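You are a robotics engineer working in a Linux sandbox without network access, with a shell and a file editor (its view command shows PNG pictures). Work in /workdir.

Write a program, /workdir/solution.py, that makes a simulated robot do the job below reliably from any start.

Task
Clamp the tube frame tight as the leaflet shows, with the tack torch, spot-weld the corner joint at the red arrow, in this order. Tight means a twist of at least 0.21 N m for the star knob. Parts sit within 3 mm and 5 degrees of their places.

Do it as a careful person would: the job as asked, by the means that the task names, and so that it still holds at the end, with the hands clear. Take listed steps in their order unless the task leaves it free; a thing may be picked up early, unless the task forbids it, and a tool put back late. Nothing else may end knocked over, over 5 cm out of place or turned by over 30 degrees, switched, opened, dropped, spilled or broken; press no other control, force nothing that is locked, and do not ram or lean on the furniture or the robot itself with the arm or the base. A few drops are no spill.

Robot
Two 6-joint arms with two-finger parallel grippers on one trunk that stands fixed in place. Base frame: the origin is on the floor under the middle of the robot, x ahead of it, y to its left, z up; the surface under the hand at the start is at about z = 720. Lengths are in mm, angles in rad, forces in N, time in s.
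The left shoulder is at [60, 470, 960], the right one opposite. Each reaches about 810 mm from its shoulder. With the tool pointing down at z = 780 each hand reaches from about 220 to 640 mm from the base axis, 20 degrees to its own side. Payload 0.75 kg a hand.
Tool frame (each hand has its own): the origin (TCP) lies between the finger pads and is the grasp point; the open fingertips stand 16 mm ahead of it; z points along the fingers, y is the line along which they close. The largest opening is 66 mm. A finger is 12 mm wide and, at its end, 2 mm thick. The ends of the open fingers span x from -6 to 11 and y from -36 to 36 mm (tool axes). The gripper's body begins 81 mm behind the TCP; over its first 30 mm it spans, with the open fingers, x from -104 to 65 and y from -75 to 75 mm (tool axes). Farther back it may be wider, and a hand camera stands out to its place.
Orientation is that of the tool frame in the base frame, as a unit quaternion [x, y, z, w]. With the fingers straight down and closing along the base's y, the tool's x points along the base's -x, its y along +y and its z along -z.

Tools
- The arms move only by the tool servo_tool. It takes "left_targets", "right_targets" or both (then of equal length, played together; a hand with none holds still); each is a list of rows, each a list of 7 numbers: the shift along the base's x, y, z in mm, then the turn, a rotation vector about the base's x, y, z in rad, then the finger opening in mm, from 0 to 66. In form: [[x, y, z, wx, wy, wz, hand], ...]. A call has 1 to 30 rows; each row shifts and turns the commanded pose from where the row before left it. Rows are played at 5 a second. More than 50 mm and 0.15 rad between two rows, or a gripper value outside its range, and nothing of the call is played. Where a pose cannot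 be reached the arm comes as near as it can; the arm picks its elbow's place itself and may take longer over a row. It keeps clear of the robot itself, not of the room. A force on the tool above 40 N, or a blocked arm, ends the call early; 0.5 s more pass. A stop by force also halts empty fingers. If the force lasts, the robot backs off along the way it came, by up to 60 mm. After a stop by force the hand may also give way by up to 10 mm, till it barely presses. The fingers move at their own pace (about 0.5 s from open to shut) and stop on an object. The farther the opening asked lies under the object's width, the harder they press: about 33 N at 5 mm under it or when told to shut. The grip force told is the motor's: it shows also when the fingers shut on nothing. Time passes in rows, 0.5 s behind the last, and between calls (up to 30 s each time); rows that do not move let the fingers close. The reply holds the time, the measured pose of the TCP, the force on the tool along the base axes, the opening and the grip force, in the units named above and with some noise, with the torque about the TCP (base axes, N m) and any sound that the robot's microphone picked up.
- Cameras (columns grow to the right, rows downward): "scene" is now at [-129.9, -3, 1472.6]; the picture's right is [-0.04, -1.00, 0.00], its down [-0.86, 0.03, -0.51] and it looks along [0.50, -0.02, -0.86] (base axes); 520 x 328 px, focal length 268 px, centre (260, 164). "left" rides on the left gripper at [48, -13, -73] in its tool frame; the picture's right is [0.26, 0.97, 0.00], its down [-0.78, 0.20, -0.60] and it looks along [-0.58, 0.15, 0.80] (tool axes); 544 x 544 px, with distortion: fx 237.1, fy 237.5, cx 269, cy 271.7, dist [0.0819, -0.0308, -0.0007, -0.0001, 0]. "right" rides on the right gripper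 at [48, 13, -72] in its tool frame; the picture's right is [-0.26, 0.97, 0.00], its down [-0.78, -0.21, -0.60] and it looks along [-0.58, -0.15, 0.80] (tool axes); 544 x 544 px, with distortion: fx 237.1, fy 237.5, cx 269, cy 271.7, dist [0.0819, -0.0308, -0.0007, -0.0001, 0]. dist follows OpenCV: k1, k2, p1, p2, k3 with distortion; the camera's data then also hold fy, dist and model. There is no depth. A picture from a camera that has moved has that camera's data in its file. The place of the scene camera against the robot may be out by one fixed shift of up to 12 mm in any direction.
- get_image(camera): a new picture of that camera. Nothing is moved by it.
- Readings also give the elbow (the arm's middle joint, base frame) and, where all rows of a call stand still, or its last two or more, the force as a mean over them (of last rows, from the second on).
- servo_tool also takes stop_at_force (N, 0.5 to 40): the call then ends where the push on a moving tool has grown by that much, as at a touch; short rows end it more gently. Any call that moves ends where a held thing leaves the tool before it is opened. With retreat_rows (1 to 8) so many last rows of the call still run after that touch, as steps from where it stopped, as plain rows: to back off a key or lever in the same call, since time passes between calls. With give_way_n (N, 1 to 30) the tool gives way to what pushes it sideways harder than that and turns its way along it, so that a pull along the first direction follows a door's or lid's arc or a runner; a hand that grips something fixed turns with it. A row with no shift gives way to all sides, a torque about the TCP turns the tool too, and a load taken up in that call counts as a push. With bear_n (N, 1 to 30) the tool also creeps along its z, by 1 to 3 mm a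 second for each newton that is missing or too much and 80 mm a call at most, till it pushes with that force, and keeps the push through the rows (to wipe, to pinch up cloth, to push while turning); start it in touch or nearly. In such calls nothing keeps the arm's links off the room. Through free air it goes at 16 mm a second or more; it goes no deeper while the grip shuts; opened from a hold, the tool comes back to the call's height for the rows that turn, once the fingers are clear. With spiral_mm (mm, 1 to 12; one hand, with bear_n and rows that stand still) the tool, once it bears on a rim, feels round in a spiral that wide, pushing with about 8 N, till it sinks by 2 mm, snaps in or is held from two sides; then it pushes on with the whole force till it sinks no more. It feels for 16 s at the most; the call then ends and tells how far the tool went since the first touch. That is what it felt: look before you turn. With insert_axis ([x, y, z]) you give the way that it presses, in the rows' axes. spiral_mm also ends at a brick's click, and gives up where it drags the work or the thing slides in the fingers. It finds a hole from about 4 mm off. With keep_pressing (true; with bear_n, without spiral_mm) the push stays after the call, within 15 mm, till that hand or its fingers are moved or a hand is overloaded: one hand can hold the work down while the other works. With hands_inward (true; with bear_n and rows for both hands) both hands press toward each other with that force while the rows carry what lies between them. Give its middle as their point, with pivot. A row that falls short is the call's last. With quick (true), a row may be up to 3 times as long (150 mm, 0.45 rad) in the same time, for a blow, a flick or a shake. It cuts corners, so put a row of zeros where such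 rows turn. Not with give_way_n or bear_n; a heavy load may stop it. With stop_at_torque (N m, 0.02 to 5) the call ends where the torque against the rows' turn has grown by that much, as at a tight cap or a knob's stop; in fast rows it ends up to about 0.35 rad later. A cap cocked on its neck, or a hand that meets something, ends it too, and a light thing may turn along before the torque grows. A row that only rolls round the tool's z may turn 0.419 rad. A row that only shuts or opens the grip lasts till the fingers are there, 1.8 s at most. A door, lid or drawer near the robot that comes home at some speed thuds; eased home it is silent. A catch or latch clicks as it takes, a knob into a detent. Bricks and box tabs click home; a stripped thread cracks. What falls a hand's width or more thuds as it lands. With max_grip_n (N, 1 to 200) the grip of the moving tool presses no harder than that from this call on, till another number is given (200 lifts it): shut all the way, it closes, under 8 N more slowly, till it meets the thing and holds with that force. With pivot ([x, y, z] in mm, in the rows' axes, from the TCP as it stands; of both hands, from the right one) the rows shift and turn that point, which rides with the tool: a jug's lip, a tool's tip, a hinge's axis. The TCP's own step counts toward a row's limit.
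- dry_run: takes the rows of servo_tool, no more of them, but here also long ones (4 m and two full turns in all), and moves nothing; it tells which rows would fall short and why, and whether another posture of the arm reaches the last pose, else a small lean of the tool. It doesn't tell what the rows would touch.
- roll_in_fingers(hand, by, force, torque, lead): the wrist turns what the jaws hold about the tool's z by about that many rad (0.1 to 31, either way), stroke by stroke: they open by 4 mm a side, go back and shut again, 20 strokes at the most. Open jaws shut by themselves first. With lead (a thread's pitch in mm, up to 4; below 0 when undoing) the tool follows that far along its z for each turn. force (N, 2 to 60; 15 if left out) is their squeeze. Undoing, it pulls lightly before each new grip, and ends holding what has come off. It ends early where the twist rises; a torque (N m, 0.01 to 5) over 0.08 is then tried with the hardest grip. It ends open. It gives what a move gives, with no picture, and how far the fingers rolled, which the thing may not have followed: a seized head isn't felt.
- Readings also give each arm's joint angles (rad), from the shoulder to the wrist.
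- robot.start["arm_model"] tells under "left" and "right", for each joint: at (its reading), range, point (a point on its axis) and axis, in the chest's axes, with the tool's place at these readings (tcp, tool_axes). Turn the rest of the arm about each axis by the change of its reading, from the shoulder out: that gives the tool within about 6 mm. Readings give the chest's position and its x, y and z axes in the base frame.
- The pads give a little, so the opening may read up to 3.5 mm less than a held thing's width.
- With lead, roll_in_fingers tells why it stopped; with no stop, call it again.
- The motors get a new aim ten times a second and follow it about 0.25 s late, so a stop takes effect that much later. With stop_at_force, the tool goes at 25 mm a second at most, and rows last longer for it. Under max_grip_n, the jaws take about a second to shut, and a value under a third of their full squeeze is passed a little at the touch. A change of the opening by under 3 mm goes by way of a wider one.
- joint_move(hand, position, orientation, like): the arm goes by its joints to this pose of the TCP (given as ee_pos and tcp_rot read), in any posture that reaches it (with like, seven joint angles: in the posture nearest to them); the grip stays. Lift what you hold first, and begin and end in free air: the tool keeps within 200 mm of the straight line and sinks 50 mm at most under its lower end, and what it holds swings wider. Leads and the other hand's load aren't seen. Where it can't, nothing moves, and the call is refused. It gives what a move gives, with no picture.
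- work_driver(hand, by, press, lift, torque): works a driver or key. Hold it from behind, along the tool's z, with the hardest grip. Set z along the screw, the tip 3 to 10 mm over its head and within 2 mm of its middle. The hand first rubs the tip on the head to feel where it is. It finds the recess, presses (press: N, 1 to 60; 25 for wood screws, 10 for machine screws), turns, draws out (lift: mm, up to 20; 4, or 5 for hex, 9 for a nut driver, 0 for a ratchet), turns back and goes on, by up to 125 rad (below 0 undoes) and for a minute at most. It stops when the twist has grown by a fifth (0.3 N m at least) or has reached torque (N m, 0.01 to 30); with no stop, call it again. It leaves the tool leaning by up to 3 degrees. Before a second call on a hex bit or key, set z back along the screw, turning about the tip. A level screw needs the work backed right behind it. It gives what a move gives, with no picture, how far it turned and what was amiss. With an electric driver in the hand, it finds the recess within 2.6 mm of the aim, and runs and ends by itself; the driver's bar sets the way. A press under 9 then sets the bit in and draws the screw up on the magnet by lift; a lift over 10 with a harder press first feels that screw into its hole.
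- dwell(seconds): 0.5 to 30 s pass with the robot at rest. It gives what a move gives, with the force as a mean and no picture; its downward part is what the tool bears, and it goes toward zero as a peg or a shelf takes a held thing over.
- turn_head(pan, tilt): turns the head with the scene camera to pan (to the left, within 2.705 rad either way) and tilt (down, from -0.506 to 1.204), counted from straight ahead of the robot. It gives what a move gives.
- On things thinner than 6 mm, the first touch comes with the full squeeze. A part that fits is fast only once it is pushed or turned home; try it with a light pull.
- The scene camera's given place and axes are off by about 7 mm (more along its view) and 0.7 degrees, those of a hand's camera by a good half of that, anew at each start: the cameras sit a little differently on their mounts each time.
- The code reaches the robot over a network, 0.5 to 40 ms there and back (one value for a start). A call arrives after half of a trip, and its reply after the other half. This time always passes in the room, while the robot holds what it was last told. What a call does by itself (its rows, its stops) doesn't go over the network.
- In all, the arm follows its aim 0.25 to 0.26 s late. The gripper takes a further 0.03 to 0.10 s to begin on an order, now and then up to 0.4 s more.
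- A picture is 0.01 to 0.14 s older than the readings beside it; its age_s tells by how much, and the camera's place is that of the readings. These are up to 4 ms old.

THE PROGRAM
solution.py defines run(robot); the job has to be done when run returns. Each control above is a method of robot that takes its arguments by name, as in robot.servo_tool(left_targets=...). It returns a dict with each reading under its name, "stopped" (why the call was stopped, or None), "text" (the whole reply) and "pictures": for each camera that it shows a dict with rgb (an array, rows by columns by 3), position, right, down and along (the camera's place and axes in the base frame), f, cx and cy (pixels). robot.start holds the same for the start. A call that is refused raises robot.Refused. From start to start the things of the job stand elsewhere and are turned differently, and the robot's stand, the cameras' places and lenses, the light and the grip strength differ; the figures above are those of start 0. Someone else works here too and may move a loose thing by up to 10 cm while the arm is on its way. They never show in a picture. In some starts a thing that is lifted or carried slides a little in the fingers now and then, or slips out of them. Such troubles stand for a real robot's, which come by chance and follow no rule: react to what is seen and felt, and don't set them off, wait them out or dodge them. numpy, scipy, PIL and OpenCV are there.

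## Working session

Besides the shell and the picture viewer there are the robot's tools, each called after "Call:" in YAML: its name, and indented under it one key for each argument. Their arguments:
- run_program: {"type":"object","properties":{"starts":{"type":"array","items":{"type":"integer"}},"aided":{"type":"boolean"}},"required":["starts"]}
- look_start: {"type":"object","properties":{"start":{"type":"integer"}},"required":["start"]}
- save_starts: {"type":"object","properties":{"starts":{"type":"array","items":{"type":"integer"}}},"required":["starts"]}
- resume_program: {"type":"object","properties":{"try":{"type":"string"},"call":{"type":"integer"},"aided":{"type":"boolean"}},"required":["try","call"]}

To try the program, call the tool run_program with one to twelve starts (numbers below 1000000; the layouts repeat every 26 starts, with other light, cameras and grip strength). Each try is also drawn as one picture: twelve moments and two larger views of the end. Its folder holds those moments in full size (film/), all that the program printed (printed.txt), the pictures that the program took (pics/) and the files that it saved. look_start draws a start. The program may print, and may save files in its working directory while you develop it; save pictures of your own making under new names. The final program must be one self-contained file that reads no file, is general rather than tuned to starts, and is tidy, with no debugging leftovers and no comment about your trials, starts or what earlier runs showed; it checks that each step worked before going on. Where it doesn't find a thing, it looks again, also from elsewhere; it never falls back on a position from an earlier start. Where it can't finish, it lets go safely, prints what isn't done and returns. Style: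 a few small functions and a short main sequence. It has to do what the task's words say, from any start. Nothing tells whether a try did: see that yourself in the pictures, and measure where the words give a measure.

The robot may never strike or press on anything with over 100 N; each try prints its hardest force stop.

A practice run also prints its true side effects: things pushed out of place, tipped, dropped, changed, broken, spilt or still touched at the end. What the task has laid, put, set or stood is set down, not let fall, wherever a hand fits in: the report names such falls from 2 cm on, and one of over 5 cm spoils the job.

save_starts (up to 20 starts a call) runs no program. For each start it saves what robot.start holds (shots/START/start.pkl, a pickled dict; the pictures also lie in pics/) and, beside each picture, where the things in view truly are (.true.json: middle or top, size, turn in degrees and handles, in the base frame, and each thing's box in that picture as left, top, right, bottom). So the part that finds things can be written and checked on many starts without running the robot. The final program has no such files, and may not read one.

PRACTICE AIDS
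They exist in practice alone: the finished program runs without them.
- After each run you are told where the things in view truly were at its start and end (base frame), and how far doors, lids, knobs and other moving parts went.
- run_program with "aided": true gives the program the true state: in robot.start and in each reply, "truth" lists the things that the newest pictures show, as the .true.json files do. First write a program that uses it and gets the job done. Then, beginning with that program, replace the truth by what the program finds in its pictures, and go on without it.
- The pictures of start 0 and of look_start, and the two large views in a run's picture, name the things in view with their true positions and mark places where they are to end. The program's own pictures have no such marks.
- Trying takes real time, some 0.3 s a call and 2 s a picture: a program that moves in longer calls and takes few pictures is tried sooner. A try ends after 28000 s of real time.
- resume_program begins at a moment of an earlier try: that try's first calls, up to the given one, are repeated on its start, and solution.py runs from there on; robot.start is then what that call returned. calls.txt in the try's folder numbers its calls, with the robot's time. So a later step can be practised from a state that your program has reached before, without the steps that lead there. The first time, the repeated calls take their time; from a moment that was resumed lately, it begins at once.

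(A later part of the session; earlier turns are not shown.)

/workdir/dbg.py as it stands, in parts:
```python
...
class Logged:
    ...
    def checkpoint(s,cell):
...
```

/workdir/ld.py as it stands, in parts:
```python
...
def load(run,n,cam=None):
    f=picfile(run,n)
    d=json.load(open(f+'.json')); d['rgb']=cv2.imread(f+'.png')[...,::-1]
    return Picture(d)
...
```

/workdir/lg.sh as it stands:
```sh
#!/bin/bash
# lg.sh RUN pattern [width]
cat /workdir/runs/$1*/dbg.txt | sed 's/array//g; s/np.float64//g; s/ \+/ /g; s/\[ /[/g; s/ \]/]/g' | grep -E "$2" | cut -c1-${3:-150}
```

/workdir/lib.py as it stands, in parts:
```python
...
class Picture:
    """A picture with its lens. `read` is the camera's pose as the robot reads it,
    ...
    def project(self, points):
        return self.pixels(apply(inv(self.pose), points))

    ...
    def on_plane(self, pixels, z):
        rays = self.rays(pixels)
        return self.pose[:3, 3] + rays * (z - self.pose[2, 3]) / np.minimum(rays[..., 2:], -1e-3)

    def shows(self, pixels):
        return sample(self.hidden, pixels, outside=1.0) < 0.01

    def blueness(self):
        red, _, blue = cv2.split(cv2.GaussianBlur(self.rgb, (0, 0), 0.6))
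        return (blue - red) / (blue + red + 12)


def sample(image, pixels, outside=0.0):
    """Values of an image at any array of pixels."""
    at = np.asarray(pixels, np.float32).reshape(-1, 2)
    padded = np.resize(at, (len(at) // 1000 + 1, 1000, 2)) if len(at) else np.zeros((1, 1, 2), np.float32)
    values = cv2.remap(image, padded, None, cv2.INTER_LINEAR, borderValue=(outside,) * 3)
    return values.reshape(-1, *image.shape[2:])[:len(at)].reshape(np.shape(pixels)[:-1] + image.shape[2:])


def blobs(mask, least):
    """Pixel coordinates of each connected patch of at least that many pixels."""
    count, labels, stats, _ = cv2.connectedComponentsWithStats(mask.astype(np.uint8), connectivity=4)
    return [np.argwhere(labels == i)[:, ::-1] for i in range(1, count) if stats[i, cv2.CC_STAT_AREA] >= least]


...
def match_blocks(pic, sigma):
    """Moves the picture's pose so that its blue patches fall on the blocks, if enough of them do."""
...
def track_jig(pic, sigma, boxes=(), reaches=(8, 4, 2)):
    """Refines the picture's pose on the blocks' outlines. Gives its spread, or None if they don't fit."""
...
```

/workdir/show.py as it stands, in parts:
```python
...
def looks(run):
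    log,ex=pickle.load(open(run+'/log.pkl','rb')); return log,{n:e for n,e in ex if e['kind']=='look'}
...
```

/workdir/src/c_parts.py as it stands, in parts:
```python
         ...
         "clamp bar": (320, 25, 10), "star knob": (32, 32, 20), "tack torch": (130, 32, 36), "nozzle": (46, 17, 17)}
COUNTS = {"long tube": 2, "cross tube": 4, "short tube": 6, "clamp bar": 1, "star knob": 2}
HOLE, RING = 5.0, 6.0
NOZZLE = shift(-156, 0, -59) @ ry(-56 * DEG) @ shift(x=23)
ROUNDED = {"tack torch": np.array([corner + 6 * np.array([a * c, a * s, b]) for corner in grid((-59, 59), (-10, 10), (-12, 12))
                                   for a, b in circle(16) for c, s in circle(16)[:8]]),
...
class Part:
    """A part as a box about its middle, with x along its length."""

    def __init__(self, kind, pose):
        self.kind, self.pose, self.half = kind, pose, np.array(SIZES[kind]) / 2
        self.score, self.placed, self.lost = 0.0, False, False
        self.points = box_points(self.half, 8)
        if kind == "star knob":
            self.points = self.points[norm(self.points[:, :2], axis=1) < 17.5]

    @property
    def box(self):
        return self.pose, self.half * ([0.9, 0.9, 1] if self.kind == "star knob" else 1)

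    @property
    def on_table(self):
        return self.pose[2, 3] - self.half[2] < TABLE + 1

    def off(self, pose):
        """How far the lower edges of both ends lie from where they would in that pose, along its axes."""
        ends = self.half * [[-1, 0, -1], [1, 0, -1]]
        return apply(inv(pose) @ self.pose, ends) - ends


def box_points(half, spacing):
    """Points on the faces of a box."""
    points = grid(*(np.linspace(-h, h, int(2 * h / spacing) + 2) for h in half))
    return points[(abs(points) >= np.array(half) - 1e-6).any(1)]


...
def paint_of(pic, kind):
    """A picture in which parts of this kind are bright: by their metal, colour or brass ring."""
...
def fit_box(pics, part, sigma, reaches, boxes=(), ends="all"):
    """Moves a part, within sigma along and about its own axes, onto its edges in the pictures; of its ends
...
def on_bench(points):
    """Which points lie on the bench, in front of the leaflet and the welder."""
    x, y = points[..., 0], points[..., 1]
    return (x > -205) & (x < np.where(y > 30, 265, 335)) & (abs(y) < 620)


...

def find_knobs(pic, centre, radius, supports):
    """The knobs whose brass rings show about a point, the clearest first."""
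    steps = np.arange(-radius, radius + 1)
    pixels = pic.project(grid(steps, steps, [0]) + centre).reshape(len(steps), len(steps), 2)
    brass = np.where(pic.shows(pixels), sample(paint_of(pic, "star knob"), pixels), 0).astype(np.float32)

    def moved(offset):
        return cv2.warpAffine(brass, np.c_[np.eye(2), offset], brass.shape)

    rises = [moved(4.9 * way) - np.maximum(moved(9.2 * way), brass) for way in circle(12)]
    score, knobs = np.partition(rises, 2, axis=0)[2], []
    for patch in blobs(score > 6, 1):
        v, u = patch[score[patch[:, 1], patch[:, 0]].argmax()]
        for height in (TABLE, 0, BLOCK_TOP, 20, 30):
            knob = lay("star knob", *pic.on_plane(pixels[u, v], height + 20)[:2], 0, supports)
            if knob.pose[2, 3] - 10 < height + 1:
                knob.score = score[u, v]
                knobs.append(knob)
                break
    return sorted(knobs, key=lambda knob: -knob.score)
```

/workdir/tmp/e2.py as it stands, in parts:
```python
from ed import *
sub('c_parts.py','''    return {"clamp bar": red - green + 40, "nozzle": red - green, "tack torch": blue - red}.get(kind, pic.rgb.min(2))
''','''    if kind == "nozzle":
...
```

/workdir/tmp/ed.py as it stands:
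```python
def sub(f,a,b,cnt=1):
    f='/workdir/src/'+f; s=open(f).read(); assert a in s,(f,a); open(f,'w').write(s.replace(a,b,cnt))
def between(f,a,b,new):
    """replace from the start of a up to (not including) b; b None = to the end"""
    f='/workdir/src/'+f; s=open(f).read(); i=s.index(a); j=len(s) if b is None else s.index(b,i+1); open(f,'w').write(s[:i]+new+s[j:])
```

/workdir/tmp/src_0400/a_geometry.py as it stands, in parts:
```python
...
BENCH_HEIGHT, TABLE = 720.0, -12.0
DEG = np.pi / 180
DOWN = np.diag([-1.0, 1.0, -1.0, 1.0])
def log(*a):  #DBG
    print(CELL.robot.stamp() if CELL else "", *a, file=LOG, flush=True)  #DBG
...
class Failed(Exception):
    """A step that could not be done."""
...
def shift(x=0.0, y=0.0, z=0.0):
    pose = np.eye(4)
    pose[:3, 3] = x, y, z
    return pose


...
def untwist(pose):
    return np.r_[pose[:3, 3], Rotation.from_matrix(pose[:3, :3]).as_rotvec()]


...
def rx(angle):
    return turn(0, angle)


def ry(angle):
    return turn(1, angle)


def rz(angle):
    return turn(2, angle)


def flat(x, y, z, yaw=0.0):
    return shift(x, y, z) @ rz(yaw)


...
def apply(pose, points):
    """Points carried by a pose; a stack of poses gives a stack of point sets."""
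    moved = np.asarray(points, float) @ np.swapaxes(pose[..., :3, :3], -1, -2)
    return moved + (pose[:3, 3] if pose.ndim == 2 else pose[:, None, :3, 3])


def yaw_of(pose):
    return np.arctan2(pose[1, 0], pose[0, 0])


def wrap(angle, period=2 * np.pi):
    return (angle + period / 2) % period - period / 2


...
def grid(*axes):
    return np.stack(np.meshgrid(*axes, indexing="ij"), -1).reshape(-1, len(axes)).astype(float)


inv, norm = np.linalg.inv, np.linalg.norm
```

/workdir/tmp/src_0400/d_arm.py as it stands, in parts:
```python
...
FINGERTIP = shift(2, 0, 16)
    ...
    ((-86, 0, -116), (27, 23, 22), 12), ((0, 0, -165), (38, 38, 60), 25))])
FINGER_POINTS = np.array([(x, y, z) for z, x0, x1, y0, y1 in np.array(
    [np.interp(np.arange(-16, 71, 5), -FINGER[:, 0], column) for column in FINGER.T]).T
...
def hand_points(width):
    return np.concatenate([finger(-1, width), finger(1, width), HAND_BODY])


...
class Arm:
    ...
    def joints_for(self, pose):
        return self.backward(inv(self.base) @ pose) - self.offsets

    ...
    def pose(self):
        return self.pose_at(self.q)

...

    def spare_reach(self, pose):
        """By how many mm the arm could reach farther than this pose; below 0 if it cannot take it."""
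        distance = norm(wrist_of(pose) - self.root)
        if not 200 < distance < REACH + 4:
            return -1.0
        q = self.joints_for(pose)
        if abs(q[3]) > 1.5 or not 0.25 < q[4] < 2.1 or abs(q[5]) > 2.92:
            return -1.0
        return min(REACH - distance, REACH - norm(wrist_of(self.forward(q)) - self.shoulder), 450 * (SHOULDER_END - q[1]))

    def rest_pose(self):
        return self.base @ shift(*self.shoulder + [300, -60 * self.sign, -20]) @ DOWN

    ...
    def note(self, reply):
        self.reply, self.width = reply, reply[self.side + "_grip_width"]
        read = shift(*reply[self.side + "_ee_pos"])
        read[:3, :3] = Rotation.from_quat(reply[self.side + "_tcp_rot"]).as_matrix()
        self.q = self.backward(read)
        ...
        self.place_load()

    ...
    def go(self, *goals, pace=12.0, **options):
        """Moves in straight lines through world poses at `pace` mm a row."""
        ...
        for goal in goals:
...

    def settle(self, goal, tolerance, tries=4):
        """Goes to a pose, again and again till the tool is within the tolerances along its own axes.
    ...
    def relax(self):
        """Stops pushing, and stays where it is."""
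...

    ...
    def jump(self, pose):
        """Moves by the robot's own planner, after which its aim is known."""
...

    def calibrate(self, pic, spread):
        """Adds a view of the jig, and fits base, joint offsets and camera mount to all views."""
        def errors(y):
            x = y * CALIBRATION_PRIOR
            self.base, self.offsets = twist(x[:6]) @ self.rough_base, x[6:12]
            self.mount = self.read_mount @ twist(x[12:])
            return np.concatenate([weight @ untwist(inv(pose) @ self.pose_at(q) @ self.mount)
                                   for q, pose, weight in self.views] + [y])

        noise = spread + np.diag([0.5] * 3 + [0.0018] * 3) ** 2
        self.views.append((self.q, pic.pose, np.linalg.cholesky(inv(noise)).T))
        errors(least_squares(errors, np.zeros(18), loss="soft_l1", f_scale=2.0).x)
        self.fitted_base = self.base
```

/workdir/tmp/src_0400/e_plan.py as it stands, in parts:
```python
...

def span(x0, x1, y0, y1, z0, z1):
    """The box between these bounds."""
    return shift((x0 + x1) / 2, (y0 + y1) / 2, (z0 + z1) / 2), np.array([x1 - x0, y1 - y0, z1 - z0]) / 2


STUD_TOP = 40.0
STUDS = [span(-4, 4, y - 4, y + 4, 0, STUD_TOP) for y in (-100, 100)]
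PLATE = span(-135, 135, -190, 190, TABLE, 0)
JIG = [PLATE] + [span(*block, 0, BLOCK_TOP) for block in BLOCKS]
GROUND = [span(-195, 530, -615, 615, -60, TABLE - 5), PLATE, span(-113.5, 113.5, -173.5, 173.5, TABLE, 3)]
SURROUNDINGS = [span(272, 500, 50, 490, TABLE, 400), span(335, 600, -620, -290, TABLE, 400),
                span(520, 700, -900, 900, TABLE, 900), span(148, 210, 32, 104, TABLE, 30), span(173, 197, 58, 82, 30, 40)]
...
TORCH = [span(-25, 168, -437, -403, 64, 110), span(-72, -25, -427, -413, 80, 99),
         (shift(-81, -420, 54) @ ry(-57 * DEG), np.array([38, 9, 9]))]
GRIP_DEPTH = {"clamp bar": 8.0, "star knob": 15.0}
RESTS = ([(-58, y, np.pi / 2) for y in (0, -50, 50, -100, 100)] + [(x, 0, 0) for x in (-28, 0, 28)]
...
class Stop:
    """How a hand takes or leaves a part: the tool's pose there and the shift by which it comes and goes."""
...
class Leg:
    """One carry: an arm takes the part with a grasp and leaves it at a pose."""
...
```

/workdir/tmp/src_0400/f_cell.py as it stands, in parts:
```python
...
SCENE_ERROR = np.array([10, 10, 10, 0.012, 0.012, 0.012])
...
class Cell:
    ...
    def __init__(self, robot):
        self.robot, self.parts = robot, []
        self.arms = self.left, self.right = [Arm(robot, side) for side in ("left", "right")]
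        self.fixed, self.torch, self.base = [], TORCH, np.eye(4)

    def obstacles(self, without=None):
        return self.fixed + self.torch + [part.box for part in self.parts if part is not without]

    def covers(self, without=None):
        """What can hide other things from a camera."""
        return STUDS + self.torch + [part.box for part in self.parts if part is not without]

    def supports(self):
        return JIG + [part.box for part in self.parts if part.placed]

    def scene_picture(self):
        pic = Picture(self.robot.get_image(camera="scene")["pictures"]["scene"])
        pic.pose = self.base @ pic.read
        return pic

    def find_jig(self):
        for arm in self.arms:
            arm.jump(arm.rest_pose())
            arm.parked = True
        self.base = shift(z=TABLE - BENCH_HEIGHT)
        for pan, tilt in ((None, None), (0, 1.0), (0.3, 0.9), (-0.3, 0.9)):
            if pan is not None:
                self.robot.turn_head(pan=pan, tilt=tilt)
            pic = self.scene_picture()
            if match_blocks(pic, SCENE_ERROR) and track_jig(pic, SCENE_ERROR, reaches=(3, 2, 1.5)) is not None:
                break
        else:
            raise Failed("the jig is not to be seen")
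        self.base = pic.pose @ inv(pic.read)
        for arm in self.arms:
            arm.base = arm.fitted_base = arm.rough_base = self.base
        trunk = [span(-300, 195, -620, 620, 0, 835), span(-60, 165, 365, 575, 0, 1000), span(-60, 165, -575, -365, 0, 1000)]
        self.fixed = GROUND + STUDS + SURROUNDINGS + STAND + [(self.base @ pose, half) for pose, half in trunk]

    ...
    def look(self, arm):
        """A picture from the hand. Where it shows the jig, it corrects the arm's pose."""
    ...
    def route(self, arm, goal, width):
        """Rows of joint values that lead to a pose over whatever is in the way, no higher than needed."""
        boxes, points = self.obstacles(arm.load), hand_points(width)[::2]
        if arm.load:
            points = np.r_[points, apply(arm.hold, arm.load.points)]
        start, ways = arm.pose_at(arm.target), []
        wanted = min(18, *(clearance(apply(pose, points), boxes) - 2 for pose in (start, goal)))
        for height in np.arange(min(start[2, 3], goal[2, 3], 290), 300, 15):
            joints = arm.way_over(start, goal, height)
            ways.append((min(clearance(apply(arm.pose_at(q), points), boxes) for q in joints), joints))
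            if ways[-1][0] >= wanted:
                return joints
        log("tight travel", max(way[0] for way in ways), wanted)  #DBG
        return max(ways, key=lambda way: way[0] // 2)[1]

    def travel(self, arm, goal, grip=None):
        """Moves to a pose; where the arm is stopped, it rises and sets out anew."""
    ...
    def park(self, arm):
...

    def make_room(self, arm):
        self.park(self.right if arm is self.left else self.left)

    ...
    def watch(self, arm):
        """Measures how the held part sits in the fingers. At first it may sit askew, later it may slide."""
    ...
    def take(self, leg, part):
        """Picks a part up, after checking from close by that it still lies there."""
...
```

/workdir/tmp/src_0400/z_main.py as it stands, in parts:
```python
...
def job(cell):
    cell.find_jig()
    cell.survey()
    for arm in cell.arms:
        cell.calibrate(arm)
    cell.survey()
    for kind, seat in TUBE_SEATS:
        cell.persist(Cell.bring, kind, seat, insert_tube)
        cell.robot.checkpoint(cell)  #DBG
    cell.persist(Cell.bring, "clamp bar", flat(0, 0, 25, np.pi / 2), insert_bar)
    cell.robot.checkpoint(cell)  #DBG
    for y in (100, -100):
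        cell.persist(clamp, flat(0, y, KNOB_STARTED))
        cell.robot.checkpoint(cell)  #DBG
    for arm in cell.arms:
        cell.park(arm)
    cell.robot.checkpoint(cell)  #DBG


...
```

View /workdir/tmp/a.png

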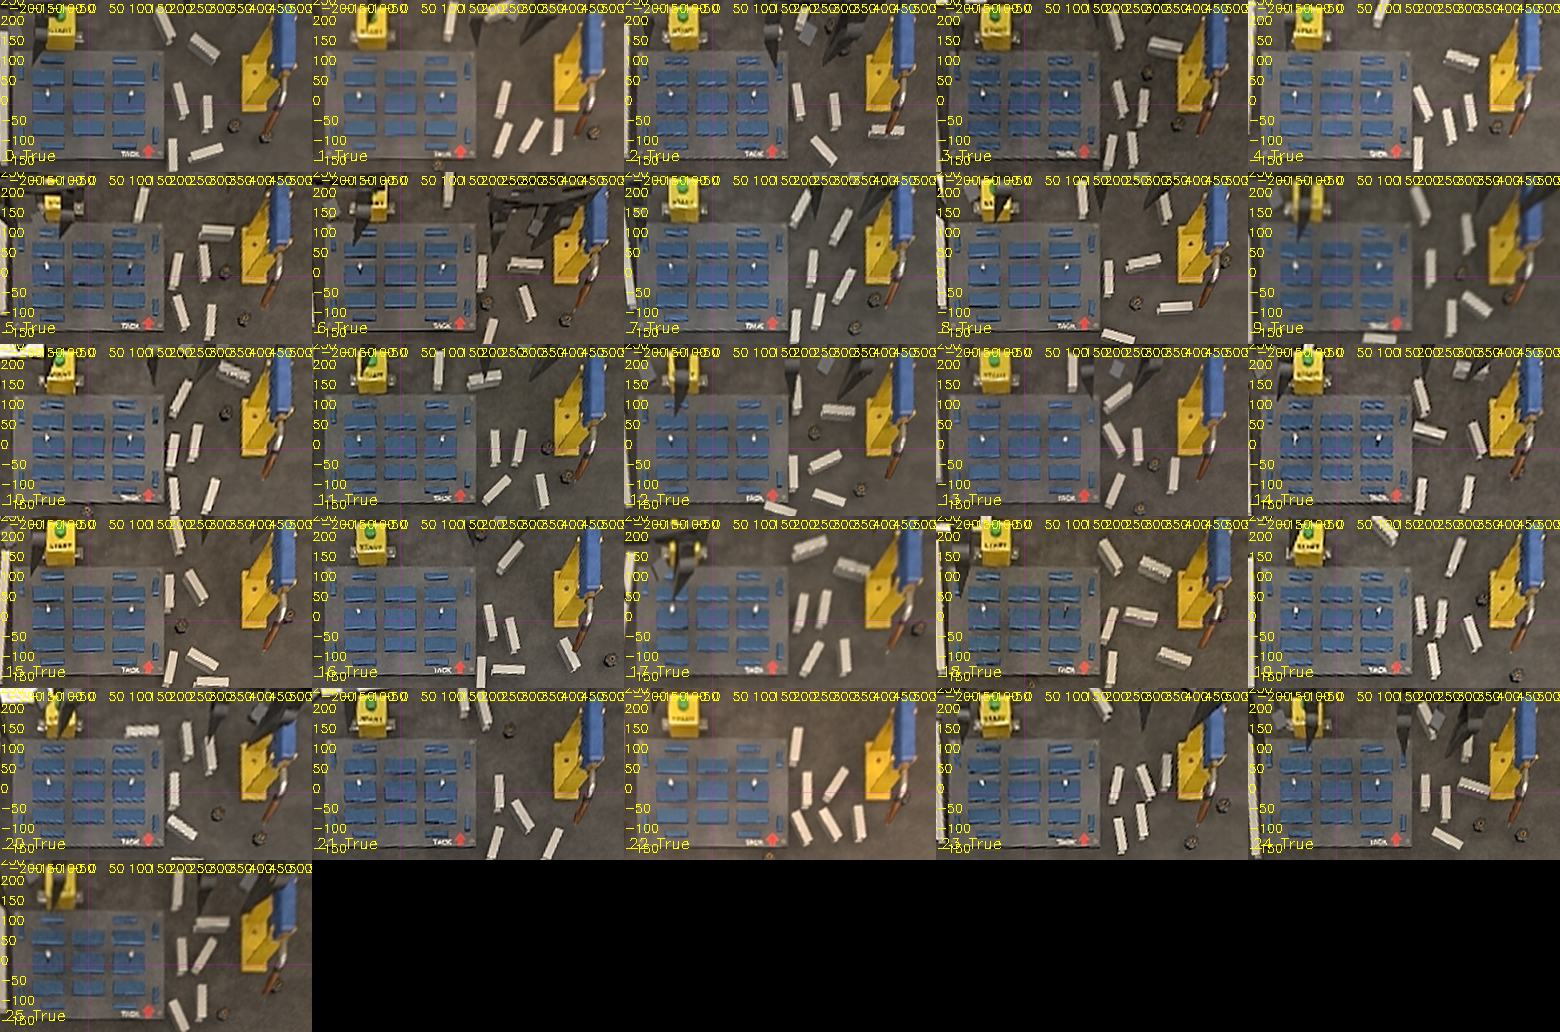

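```bash
cd /workdir && cat > tmp/e3.py <<'E'
from ed import *
sub('c_parts.py','shift(-156, 0, -59) @ ry(-56 * DEG)','shift(-155.5, 0, -59) @ ry(-57 * DEG)')
sub('c_parts.py','''"clamp bar": 1, "star knob": 2}''','''"clamp bar": 1, "star knob": 2, "tack torch": 1}''')
sub('a_geometry.py','''inv, norm =''','''def span(x0, x1, y0, y1, z0, z1):
    """The box between these bounds: its pose and half size."""
    return shift((x0 + x1) / 2, (y0 + y1) / 2, (z0 + z1) / 2), np.array([x1 - x0, y1 - y0, z1 - z0]) / 2


def carried(pose, boxes):
    return [(pose @ inner, half) for inner, half in boxes]


inv, norm =''')
between('e_plan.py','def span(','STUD_TOP =','')
between('e_plan.py','STAND = ','GRIP_DEPTH','''STAND = [span(-73, 71, -32, 32, -103, -96), *(span(x - 6, x + 6, -28, 28, -103, -3) for x in (-50, 50))]
''')
between('c_parts.py','        self.points = box_points(self.half, 8)','    @property\n    def on_table','''        self.points = np.concatenate([apply(inner, box_points(half, 8)) for inner, half in self.shape])
        if kind == "star knob":
            self.points = self.points[norm(self.points[:, :2], axis=1) < 17.5]

    @property
    def shape(self):
        return [(np.eye(4), self.half), *(TORCH_ENDS if self.kind == "tack torch" else ())]

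    @property
    def box(self):
        return self.pose, self.half * ([0.9, 0.9, 1] if self.kind == "star knob" else 1)

    @property
    def boxes(self):
        return [self.box] + carried(self.pose, self.shape[1:])

''')
sub('c_parts.py','ROUNDED = {','''TORCH_ENDS = [span(-130, -65, -7, 7, -11, 8), (NOZZLE @ shift(x=6), np.array([29, 8, 8])), span(65, 110, -9, 9, -9, 9)]
TORCH_HEIGHT = 91.0
ROUNDED = {''')
sub('c_parts.py','def find_knobs(','''def find_torch(pic):
    """The torch in its stand, by its blue handle; None if the picture does not show it."""
    for patch in blobs(pic.blueness() > 0.12, 60):
        centre, size, angle = cv2.minAreaRect(pic.on_plane(patch, TORCH_HEIGHT)[:, :2].astype(np.float32))
        torch = Part("tack torch", flat(*centre, TORCH_HEIGHT, wrap((angle + 90 * (size[0] < size[1])) * DEG, np.pi)))
        if 120 < max(size) < 190 and on_bench(torch.pose[:3, 3]):
            if fit_box([pic], torch, np.array([12, 12, 0.01, 1e-5, 1e-5, 0.1]), (4, 2, 1.5)) > 0.6:
                return torch


def find_joint(pic):
    """The top of the frame's corner joint at the red arrow on the plate; None if no arrow shows."""
    points = grid(range(-134, 135, 2), range(-190, 191, 2), [0])
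    red = points[sample(paint_of(pic, "nozzle"), pic.project(points)) > 55]
    return np.r_[np.sign(np.median(red[:, :2], 0)) * (80, 150), 20] if len(red) > 30 else None


def find_knobs(''')
sub('d_arm.py','FINGER_POINTS =','''HAND_BOXES = [span(-30, 30, -45, 45, -70, 16), span(-113, 64, -76, 76, -140, -70), span(-40, 40, -40, 40, -230, -140)]
FINGER_POINTS =''')
sub('d_arm.py','def spare_reach(self, pose):','def spare_reach(self, pose, swivel=1.5):')
sub('d_arm.py','abs(q[3]) > 1.5 or','abs(q[3]) > swivel or')
sub('f_cell.py','''        self.fixed, self.torch, self.base = [], TORCH, np.eye(4)
''','''        self.fixed, self.joint, self.base = [], None, np.eye(4)
''')
between('f_cell.py','    def obstacles(','    def supports','''    def covers(self, without=None):
        """What can hide other things from a camera."""
        return STUDS + [box for part in self.parts if part is not without for box in part.boxes]

    def obstacles(self, without=None):
        return self.fixed + self.covers(without)

    def other(self, arm):
        return self.right if arm is self.left else self.left

''')
between('f_cell.py','    def find_jig(','    def calibrate','''    def find_station(self):
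        """Finds the jig, its arrow and the torch with the head's camera."""
        for arm in self.arms:
            arm.jump(arm.rest_pose())
            arm.parked = True
        self.base = shift(z=TABLE - BENCH_HEIGHT)
        for pan, tilt in ((None, None), (0, 1.0), (-0.3, 0.9), (0.3, 0.9)):
            if pan is not None:
                self.robot.turn_head(pan=pan, tilt=tilt)
            pic = self.scene_picture()
            if match_blocks(pic, SCENE_ERROR) and track_jig(pic, SCENE_ERROR, reaches=(3, 2, 1.5)) is not None:
                self.joint, torch = find_joint(pic), find_torch(pic)
                if self.joint is not None and torch:
                    break
        else:
            raise Failed("the jig with its arrow and the torch are not to be seen")
        self.base, self.parts = pic.pose @ inv(pic.read), [torch]
        for arm in self.arms:
            arm.base = arm.fitted_base = arm.rough_base = self.base
        self.fixed = GROUND + SURROUNDINGS + carried(torch.pose, STAND) + carried(self.base, TRUNK)

''')
sub('e_plan.py','STAND = ','''TRUNK = [span(-300, 195, -620, 620, 0, 835), span(-60, 165, 365, 575, 0, 1000), span(-60, 165, -575, -365, 0, 1000)]
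STAND = ''')
sub('f_cell.py','''        boxes, points = self.obstacles(arm.load), hand_points(width)[::2]
''','''        boxes, points = self.obstacles(arm.load) + carried(self.other(arm).pose, HAND_BOXES), hand_points(width)[::2]
''')
sub('f_cell.py','self.park(self.right if arm is self.left else self.left)','self.park(self.other(arm))')
sub('z_main.py','cell.find_jig()','cell.find_station()')
E
(cd tmp && python3 e3.py) && python3 build.py && cat > tmp/t8.py <<'E'
import sys; sys.path.insert(0,'/workdir')
from ld import *
for s in range(26):
    st=pickle.load(open(f'/workdir/shots/{s}/start.pkl','rb'))
    p=Picture(st['pictures']['scene']); p.pose=shift(z=TABLE-BENCH_HEIGHT)@p.read
    ok=match_blocks(p,SCENE_ERROR) and track_jig(p,SCENE_ERROR,reaches=(3,2,1.5)) is not None
    t=find_torch(p)
    points = grid(range(-134, 135, 2), range(-190, 191, 2), [0]); v=sample(paint_of(p, "nozzle"), p.project(points))
    print(s,find_joint(p),(v>55).sum(),np.percentile(v,[50,99,100]).round(),t and (t.pose[:3,3],round(yaw_of(t.pose)*57,1),t.info))
E
python3 tmp/t8.py
cat > exp/r10.py <<'E'
RESUME='/workdir/runs/024_start0/state_831.pkl'
def tt(cell,J=(465,-60,732)):
    return [(t['yaw'],t['tilt'],np.array(t['handles'][0])-J) for t in cell.robot.log[-1][3].get('truth',[]) if t['name']=='tack torch']
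def extra(r): return [l for l in r['text'].split('\n') if not l.startswith(('left','right','chest','head','t:','stops'))]
TORCH_GRASP = shift(-15, 0, -9) @ DOWN @ inv(FINGERTIP)
TRIGGER = shift(-22, 0, -27)
POKE = rz(-50 * DEG) @ rx(68 * DEG) @ rz(170 * DEG) @ shift(-2, 0, -11)
def mouth(nozzle): return apply(nozzle,(-23,0,0))
def resumed(cell):
    L,R=cell.arms
    pic=cell.scene_picture(); torch=find_torch(pic); cell.joint=find_joint(pic); log(torch.pose[:3,3],cell.joint); cell.joint=np.array([-80,-150,20.])
    cell.parts.append(torch); R.base=R.fitted_base
    stop=Stop(0,torch.pose@TORCH_GRASP,np.array([0,0,45.]),50)
    cell.take(Leg(R,TORCH_GRASP,stop,None,0),torch); log(tt(cell))
    def pose_for(psi): return flat(*cell.joint+[0,0,35.5],psi*DEG)@ry(-np.pi/2)@inv(NOZZLE)
    for psi in range(30,130,10):
        T=pose_for(psi); P=T@TRIGGER@POKE
        log(psi,round(R.spare_reach(shift(z=25)@T@TORCH_GRASP)),round(L.spare_reach(P,2.7)),L.joints_for(P),R.joints_for(T@TORCH_GRASP))
    T=pose_for(55)
    cell.travel(R,shift(z=25)@T@inv(R.hold)); cell.watch(R); log(torch.pose[:3,3],tt(cell))
    R.go(shift(z=7)@T@inv(R.hold),T@inv(R.hold)); log(torch.pose[:3,3],T[:3,3],tt(cell))
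    P=T@TRIGGER@shift(z=-8)@POKE
    cell.travel(L,P@shift(z=-90),0); log('left',untwist(inv(P)@L.pose),L.q,extra(L.reply)); cell.look(L)
    L.settle(P@shift(z=-40),(2,2,2)); log('left',untwist(inv(P)@L.pose),extra(L.reply))
    off=np.zeros(3)
    for k in range(8):
        pic=cell.look(L); R.note(cell.robot.dwell(seconds=0.5))
        nozzle=Part('nozzle',shift(*off)@torch.pose@NOZZLE); s=fit_box([pic],nozzle,np.array([5,3,5,1e-5,.02,.02]),(12,5,2,1.5))
        off=mouth(nozzle.pose)-mouth(torch.pose@NOZZLE); err=mouth(nozzle.pose)-mouth(T@NOZZLE)
        log('nozzle',round(s,2),getattr(pic,'info',None),'off',off,'err',err,torch.pose[:3,3],tt(cell))
        if (abs(err)<[2.5,2.5,1]).all(): break
        goal=shift(*-off)@T@inv(R.hold); R.go(shift(z=7)@goal,goal); R.relax()
    cell.robot.checkpoint(cell)
    T=shift(*off)@torch.pose
    def at(z): return T@TRIGGER@shift(z=z)@POKE
    L.settle(at(-8),(2,1.5,2)); log('under',untwist(inv(at(-8))@L.pose),extra(L.reply)); cell.look(L)
    for z in (-4,-2,0,2,4,6,8,11):
        L.go(at(z),pace=3,free=False); R.note(L.reply); log('press',z,apply(inv(T@TRIGGER),(L.pose@inv(POKE))[:3,3]),'mouth',off+mouth(torch.pose@NOZZLE),extra(L.reply),tt(cell))
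        if 'click' in L.reply['text']: break
    cell.look(L)
    L.go(at(-10)); log(extra(L.reply)); L.go(at(-10)@shift(z=-40)); R.note(L.reply); log('mouth',off+mouth(torch.pose@NOZZLE)); R.go(shift(z=25)@R.pose); cell.look(L)
E
python3 build.py exp/r10.py
```

```text
1490 lines
0 [ -80. -150.   20.] 153 [  1.  22. 143.] (array([  61.84, -419.93,   91.  ]), np.float64(-0.5), (124, 107, 63, 46))
1 [ -80. -150.   20.] 196 [  6.  35. 147.] (array([  63.25, -420.53,   91.  ]), np.float64(-1.0), (124, 123, 63, 49))
2 [ -80. -150.   20.] 167 [  1.  25. 147.] (array([  61.35, -419.56,   91.  ]), np.float64(-0.6), (126, 126, 61, 46))
3 [ -80. -150.   20.] 167 [ -0.  28. 135.] (array([  61.31, -418.46,   91.  ]), np.float64(-1.1), (126, 126, 61, 45))
4 [ -80. -150.   20.] 171 [  1.  28. 140.] (array([  61.69, -419.3 ,   91.  ]), np.float64(-0.8), (126, 126, 61, 47))
5 [ -80. -150.   20.] 173 [  2.  25. 147.] (array([  61.05, -419.22,   91.  ]), np.float64(-1.2), (126, 126, 61, 44))
6 [ -80. -150.   20.] 174 [  5.  30. 149.] None
7 [ -80. -150.   20.] 153 [ -4.  20. 138.] (array([  61.04, -418.77,   91.  ]), np.float64(-0.2), (126, 126, 61, 29))
8 [ -80. -150.   20.] 164 [  2.  24. 153.] (array([  61.91, -419.24,   91.  ]), np.float64(-0.6), (124, 116, 63, 48))
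9 [ -80. -150.   20.] 173 [ -3.  30. 129.] None
10 [ -80. -150.   20.] 164 [  2.  27. 137.] (array([  61.67, -418.87,   91.  ]), np.float64(-0.8), (126, 124, 61, 45))
11 [ -80. -150.   20.] 153 [ -2.  18. 149.] (array([  61.53, -420.44,   91.  ]), np.float64(-0.1), (124, 111, 63, 43))
12 [ -80. -150.   20.] 163 [  1.  22. 145.] (array([  62.  , -420.43,   91.  ]), np.float64(-0.3), (126, 126, 61, 45))
13 [ -80. -150.   20.] 172 [  3.  24. 159.] (array([  60.86, -418.64,   91.  ]), np.float64(-0.1), (125, 125, 62, 46))
14 [ -80. -150.   20.] 159 [ -0.  27. 135.] (array([  60.7 , -418.86,   91.  ]), np.float64(-0.7), (126, 116, 61, 46))
15 [ -80. -150.   20.] 161 [  5.  27. 145.] (array([  60.59, -419.58,   91.  ]), np.float64(-0.5), (125, 111, 62, 46))
16 [ -80. -150.   20.] 150 [ -1.  18. 148.] (array([  60.43, -418.76,   91.  ]), np.float64(-0.7), (124, 124, 63, 47))
17 [ -80. -150.   20.] 181 [  3.  30. 133.] (array([  63.1 , -420.56,   91.  ]), np.float64(-0.3), (125, 100, 62, 42))
18 [ -80. -150.   20.] 169 [  4.  30. 134.] (array([  61.46, -419.62,   91.  ]), np.float64(-0.0), (126, 116, 61, 45))
19 [ -80. -150.   20.] 154 [ -2.  22. 137.] (array([  61.4 , -419.86,   91.  ]), np.float64(-1.2), (126, 109, 61, 45))
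20 [ -80. -150.   20.] 172 [ -0.  27. 141.] None
21 [ -80. -150.   20.] 160 [ -0.  21. 145.] (array([  61.68, -419.1 ,   91.  ]), np.float64(-0.3), (124, 120, 63, 48))
22 [ -80. -150.   20.] 198 [ 10.  38. 151.] (array([  61.95, -419.55,   91.  ]), np.float64(-0.4), (126, 126, 61, 47))
23 [ -80. -150.   20.] 158 [ -0.  23. 141.] None
24 [ -80. -150.   20.] 162 [  1.  22. 149.] (array([  60.87, -418.77,   91.  ]), np.float64(-0.4), (125, 125, 62, 46))
25 [ -80. -150.   20.] 177 [  2.  30. 149.] (array([  64.02, -420.59,   91.  ]), np.float64(-0.7), (124, 97, 63, 30))
1533 lines
```

Call:
resume_program:
  try: "024_start0"
  call: 831
  aided: true

```text
start 0: the program ran to its end; ended at 1452 s after 42 calls; force stops 0; side effects: none; picture: runs/027_start0/film.png
truly, at the start (base frame, mm): long tube middle [479.0, 152.0, 730.0], turned 0.0 degrees; long tube middle [469.0, 204.0, 730.0], turned 4.0 degrees; cross tube middle [406.0, 263.0, 730.0], turned 4.0 degrees; cross tube middle [585.0, 275.0, 730.0], turned 0.0 degrees; cross tube middle [447.0, 366.0, 730.0], turned 3.0 degrees; cross tube middle [662.0, 390.0, 730.0], turned 83.0 degrees; short tube middle [334.0, -269.0, 730.0], turned 1.0 degrees; short tube middle [342.0, -353.0, 730.0], turned 107.0 degrees; short tube middle [473.0, -289.0, 730.0], turned 14.0 degrees; short tube middle [440.0, -355.0, 730.0], turned 2.0 degrees; short tube middle [663.0, -250.0, 730.0], turned 25.0 degrees; short tube middle [603.0, -348.0, 730.0], turned -128.0 degrees; clamp bar middle [435.0, 453.0, 725.0], turned 15.0 degrees; star knob middle [410.0, -424.0, 730.0], turned -166.0 degrees; star knob middle [384.0, -504.0, 730.0], turned 120.0 degrees; tack torch middle [497.0, -480.0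, 800.0], turned 180.0 degrees
truly, at the end (base frame, mm): long tube middle [375.0, -60.0, 742.0], turned 90.0 degrees; long tube middle [555.0, -60.0, 742.0], turned -90.0 degrees; cross tube middle [464.0, -210.0, 742.0], turned -180.0 degrees; cross tube middle [465.0, 90.0, 742.0], turned 0.0 degrees; cross tube middle [465.0, -110.0, 742.0], turned -180.0 degrees; cross tube middle [466.0, -10.0, 742.0], turned 0.0 degrees; short tube middle [430.0, 41.0, 742.0], turned 90.0 degrees; short tube middle [430.0, -59.0, 742.0], turned 90.0 degrees; short tube middle [500.0, 41.0, 742.0], turned -90.0 degrees; short tube middle [430.0, -161.0, 742.0], turned 90.0 degrees; short tube middle [500.0, -161.0, 742.0], turned 90.0 degrees; short tube middle [500.0, -61.0, 742.0], turned -90.0 degrees; clamp bar middle [465.0, -59.0, 757.0], turned 90.0 degrees; star knob middle [465.0, 40.0, 772.0], turned -118.0 degrees; star knob middle [465.0, -160.0, 772.0], turned 129.0 degrees; tack torch middle [432.0, -153.0, 889.0], turned -129.0 degrees
real 44 s
```

```bash
cd /workdir && ./lg.sh 027 . 230; python3 - <<'E'
import sys; sys.path.insert(0,'/workdir')
from show import *
print(list(looks('/workdir/runs/027_start0')[1]))
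E
```

```text
[1 1409s] [61.8 -420.11 91.] [80. -150. 20.]
[5 1413s] refind tack torch 0.71 (271, 253, 99, 50) [-1.55 -0.36 -0.69 0. -0.43 0.57] T-err [28.24 -0.46 22.31] yaw 0.1 tilt 0/0.4
[7 1415s] refind tack torch 0.88 (135, 135, 48, 30) [-2.27 0.32 0. -0. -0. 0.05] T-err [25.97 -0.13 22.3] yaw 0.1 tilt 0/0.4
[10 1419s] gripped 31.5 [0.47 -0.34 0.6] 33.2
[12 1421s] watch 0.98 (82, 80, 45, 38) [-0.55 0.7 0.4 0.01 -0.18 0.31] T-err [25.16 0.11 21.17] yaw 0.3 tilt 1/0.2
[12 1421s] [(-180.0, 1, ([58., -421., 131.]))]
[12 1421s] 30 185 -1 [0.72 1.4 0.39 1.64 1.2 -0.37] [0.68 0.29 1.87 -0.2 0.43 0.28]
[12 1421s] 40 185 -1 [0.74 1.41 0.39 1.69 1.01 -0.39] [0.67 0.29 1.87 0.05 0.41 -0.11]
[12 1421s] 50 185 34 [0.77 1.14 0.95 1.99 0.88 -0.78] [0.66 0.29 1.87 0.29 0.44 -0.48]
[12 1421s] 60 184 75 [0.83 1. 1.25 2.32 0.79 -1.08] [0.65 0.29 1.86 0.47 0.5 -0.8]
[12 1421s] 70 182 107 [0.91 0.91 1.45 2.69 0.75 -1.37] [0.64 0.3 1.85 0.59 0.58 -1.06]
[12 1421s] 80 179 -1 [1.01 0.87 1.56 3.09 0.75 -1.64] [0.63 0.3 1.84 0.66 0.67 -1.27]
[12 1421s] 90 176 -1 [1.12 0.85 1.59 -2.81 0.79 -1.89] [0.62 0.31 1.83 0.7 0.77 -1.45]
[12 1421s] 100 172 127 [1.23 0.86 1.56 -2.44 0.85 -2.13] [0.61 0.32 1.81 0.71 0.87 -1.6]
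[12 1421s] 110 168 107 [1.33 0.91 1.45 -2.1 0.93 -2.34] [0.61 0.33 1.79 0.7 0.98 -1.74]
[12 1421s] 120 164 75 [1.41 0.99 1.25 -1.82 1.05 -2.55] [0.61 0.35 1.77 0.67 1.08 -1.87]
[14 1424s] watch 0.06 (99, 6, 45, 9) [-0.21 0. 0.04 -0. -0.02 -0.01] T-err [10.91 15.53 30.4] yaw 1.3 tilt 5/31.6
[14 1424s] watch 0.13 (85, 11, 45, 9) [0.84 0.51 -2.63 -0.03 9.39 -0.17] T-err [11.87 17.68 28.69] yaw 1.5 tilt 5/22.1
[14 1424s] [-23.97 -79.32 184.48] [(-130.0, 5, ([-19., -75., 178.]))]
[15 1426s] [-22.92 -73.11 167.53] [-23.63 -69.49 166.67] [(-129.0, 6, ([-18., -70., 161.]))]
[16 1431s] left [8.76 6.4 -89.14 -0.02 0.01 -0.01] [0.67 0.89 1.53 2.15 1.02 -1.11] []
[18 1433s] left [0.33 1.67 -39.73 -0.01 -0. -0.01] []
[20 1434s] nozzle 0.0 None off [0. 0. 0.] err [-3.52 -3.12 -0.99] [-24.32 -73.39 164.93] [(-129.0, 6, ([-19., -70., 159.]))]
[24 1437s] nozzle 0.0 None off [0. 0. 0.] err [-1.54 -1.75 0.12] [-23.15 -72.59 166.73] [(-129.0, 6, ([-18., -69., 160.]))]
[24 1437s] CHECKPOINT 24 t 1437.0
[28 1441s] under [0.9 3.31 -0.4 -0. 0. -0.] []
[30 1442s] press -4 [-1.19 -0.37 -10.99] mouth [-78.85 -155.23 32.84] [] [(-129.0, 6, ([-15., -73., 160.]))]
[31 1443s] press -2 [-0.81 -0.29 -10.29] mouth [-78.75 -155.23 33.04] [] [(-129.0, 6, ([-15., -73., 161.]))]
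[32 1444s] press 0 [-0.88 -0.35 -9.98] mouth [-78.36 -155.29 33.16] [] [(-129.0, 6, ([-15., -73., 161.]))]
[33 1445s] press 2 [-0.82 -0.27 -9.78] mouth [-78.36 -155.29 33.26] [] [(-129.0, 6, ([-15., -73., 161.]))]
[34 1445s] press 4 [-0.73 -0.37 -9.51] mouth [-78.65 -155.23 33.54] [] [(-129.0, 6, ([-14., -73., 161.]))]
[35 1446s] press 6 [-0.89 -0.58 -9.32] mouth [-78.45 -155.44 33.54] [] [(-129.0, 6, ([-14., -73., 161.]))]
[36 1447s] press 8 [-1.34 -0.71 -9.09] mouth [-78.16 -155.6 33.56] [] [(-129.0, 6, ([-14., -74., 161.]))]
[37 1448s] press 11 [-2.03 -0.49 -8.25] mouth [-78.06 -155.7 33.56] [] [(-129.0, 6, ([-14., -74., 161.]))]
[39 1449s] []
[40 1451s] mouth [-79.54 -153.38 33.9]
[3, 5, 7, 12, 14, 17, 19, 23, 29, 38, 42]
```

View /workdir/runs/027_start0/film.png

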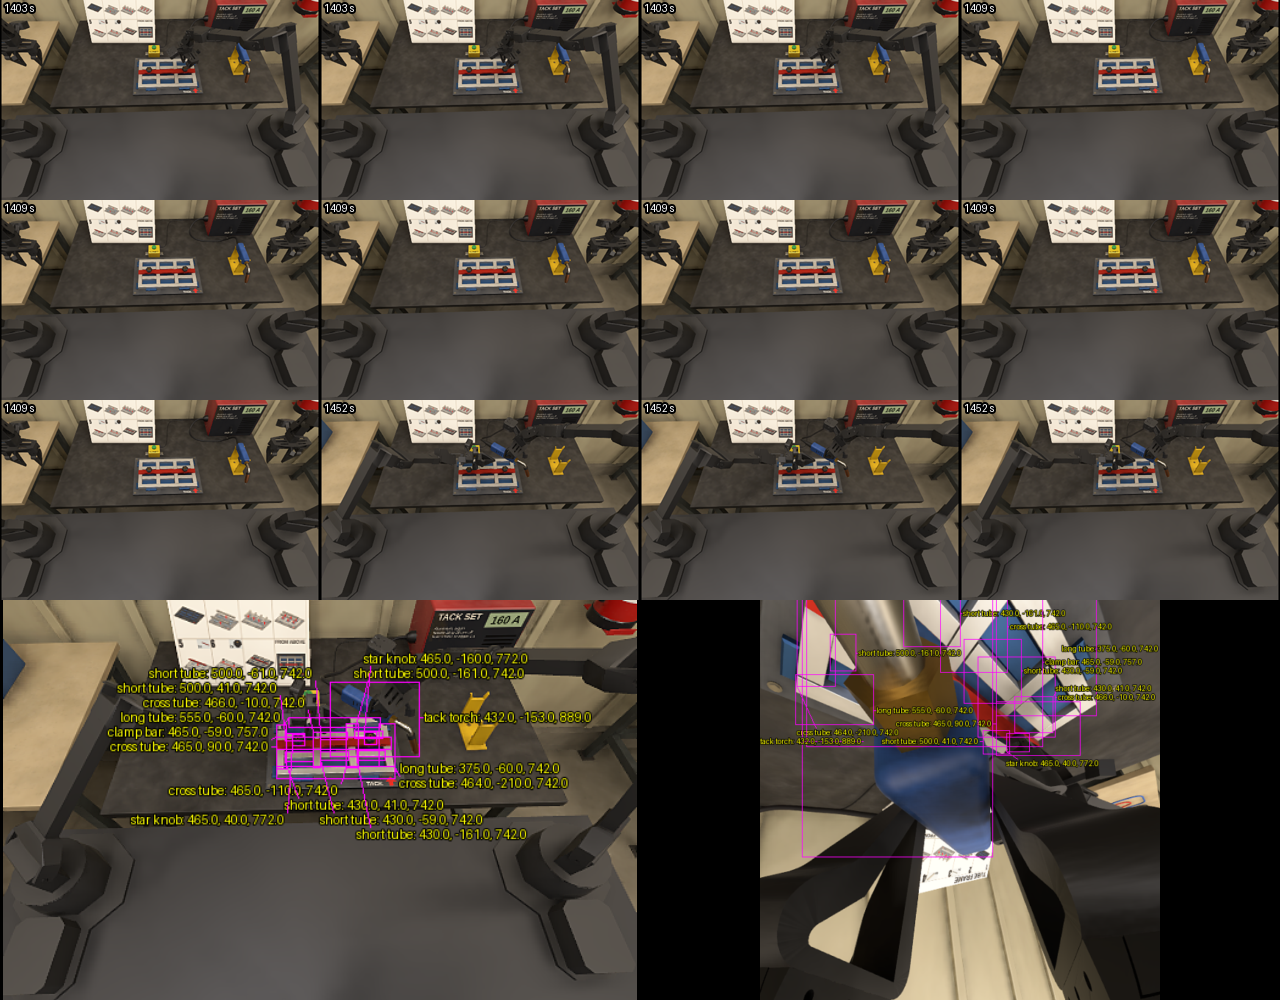

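```bash
cd /workdir && python3 show.py -1,3 27 12 14 17 19 29 38
```

```text
(no output)
```

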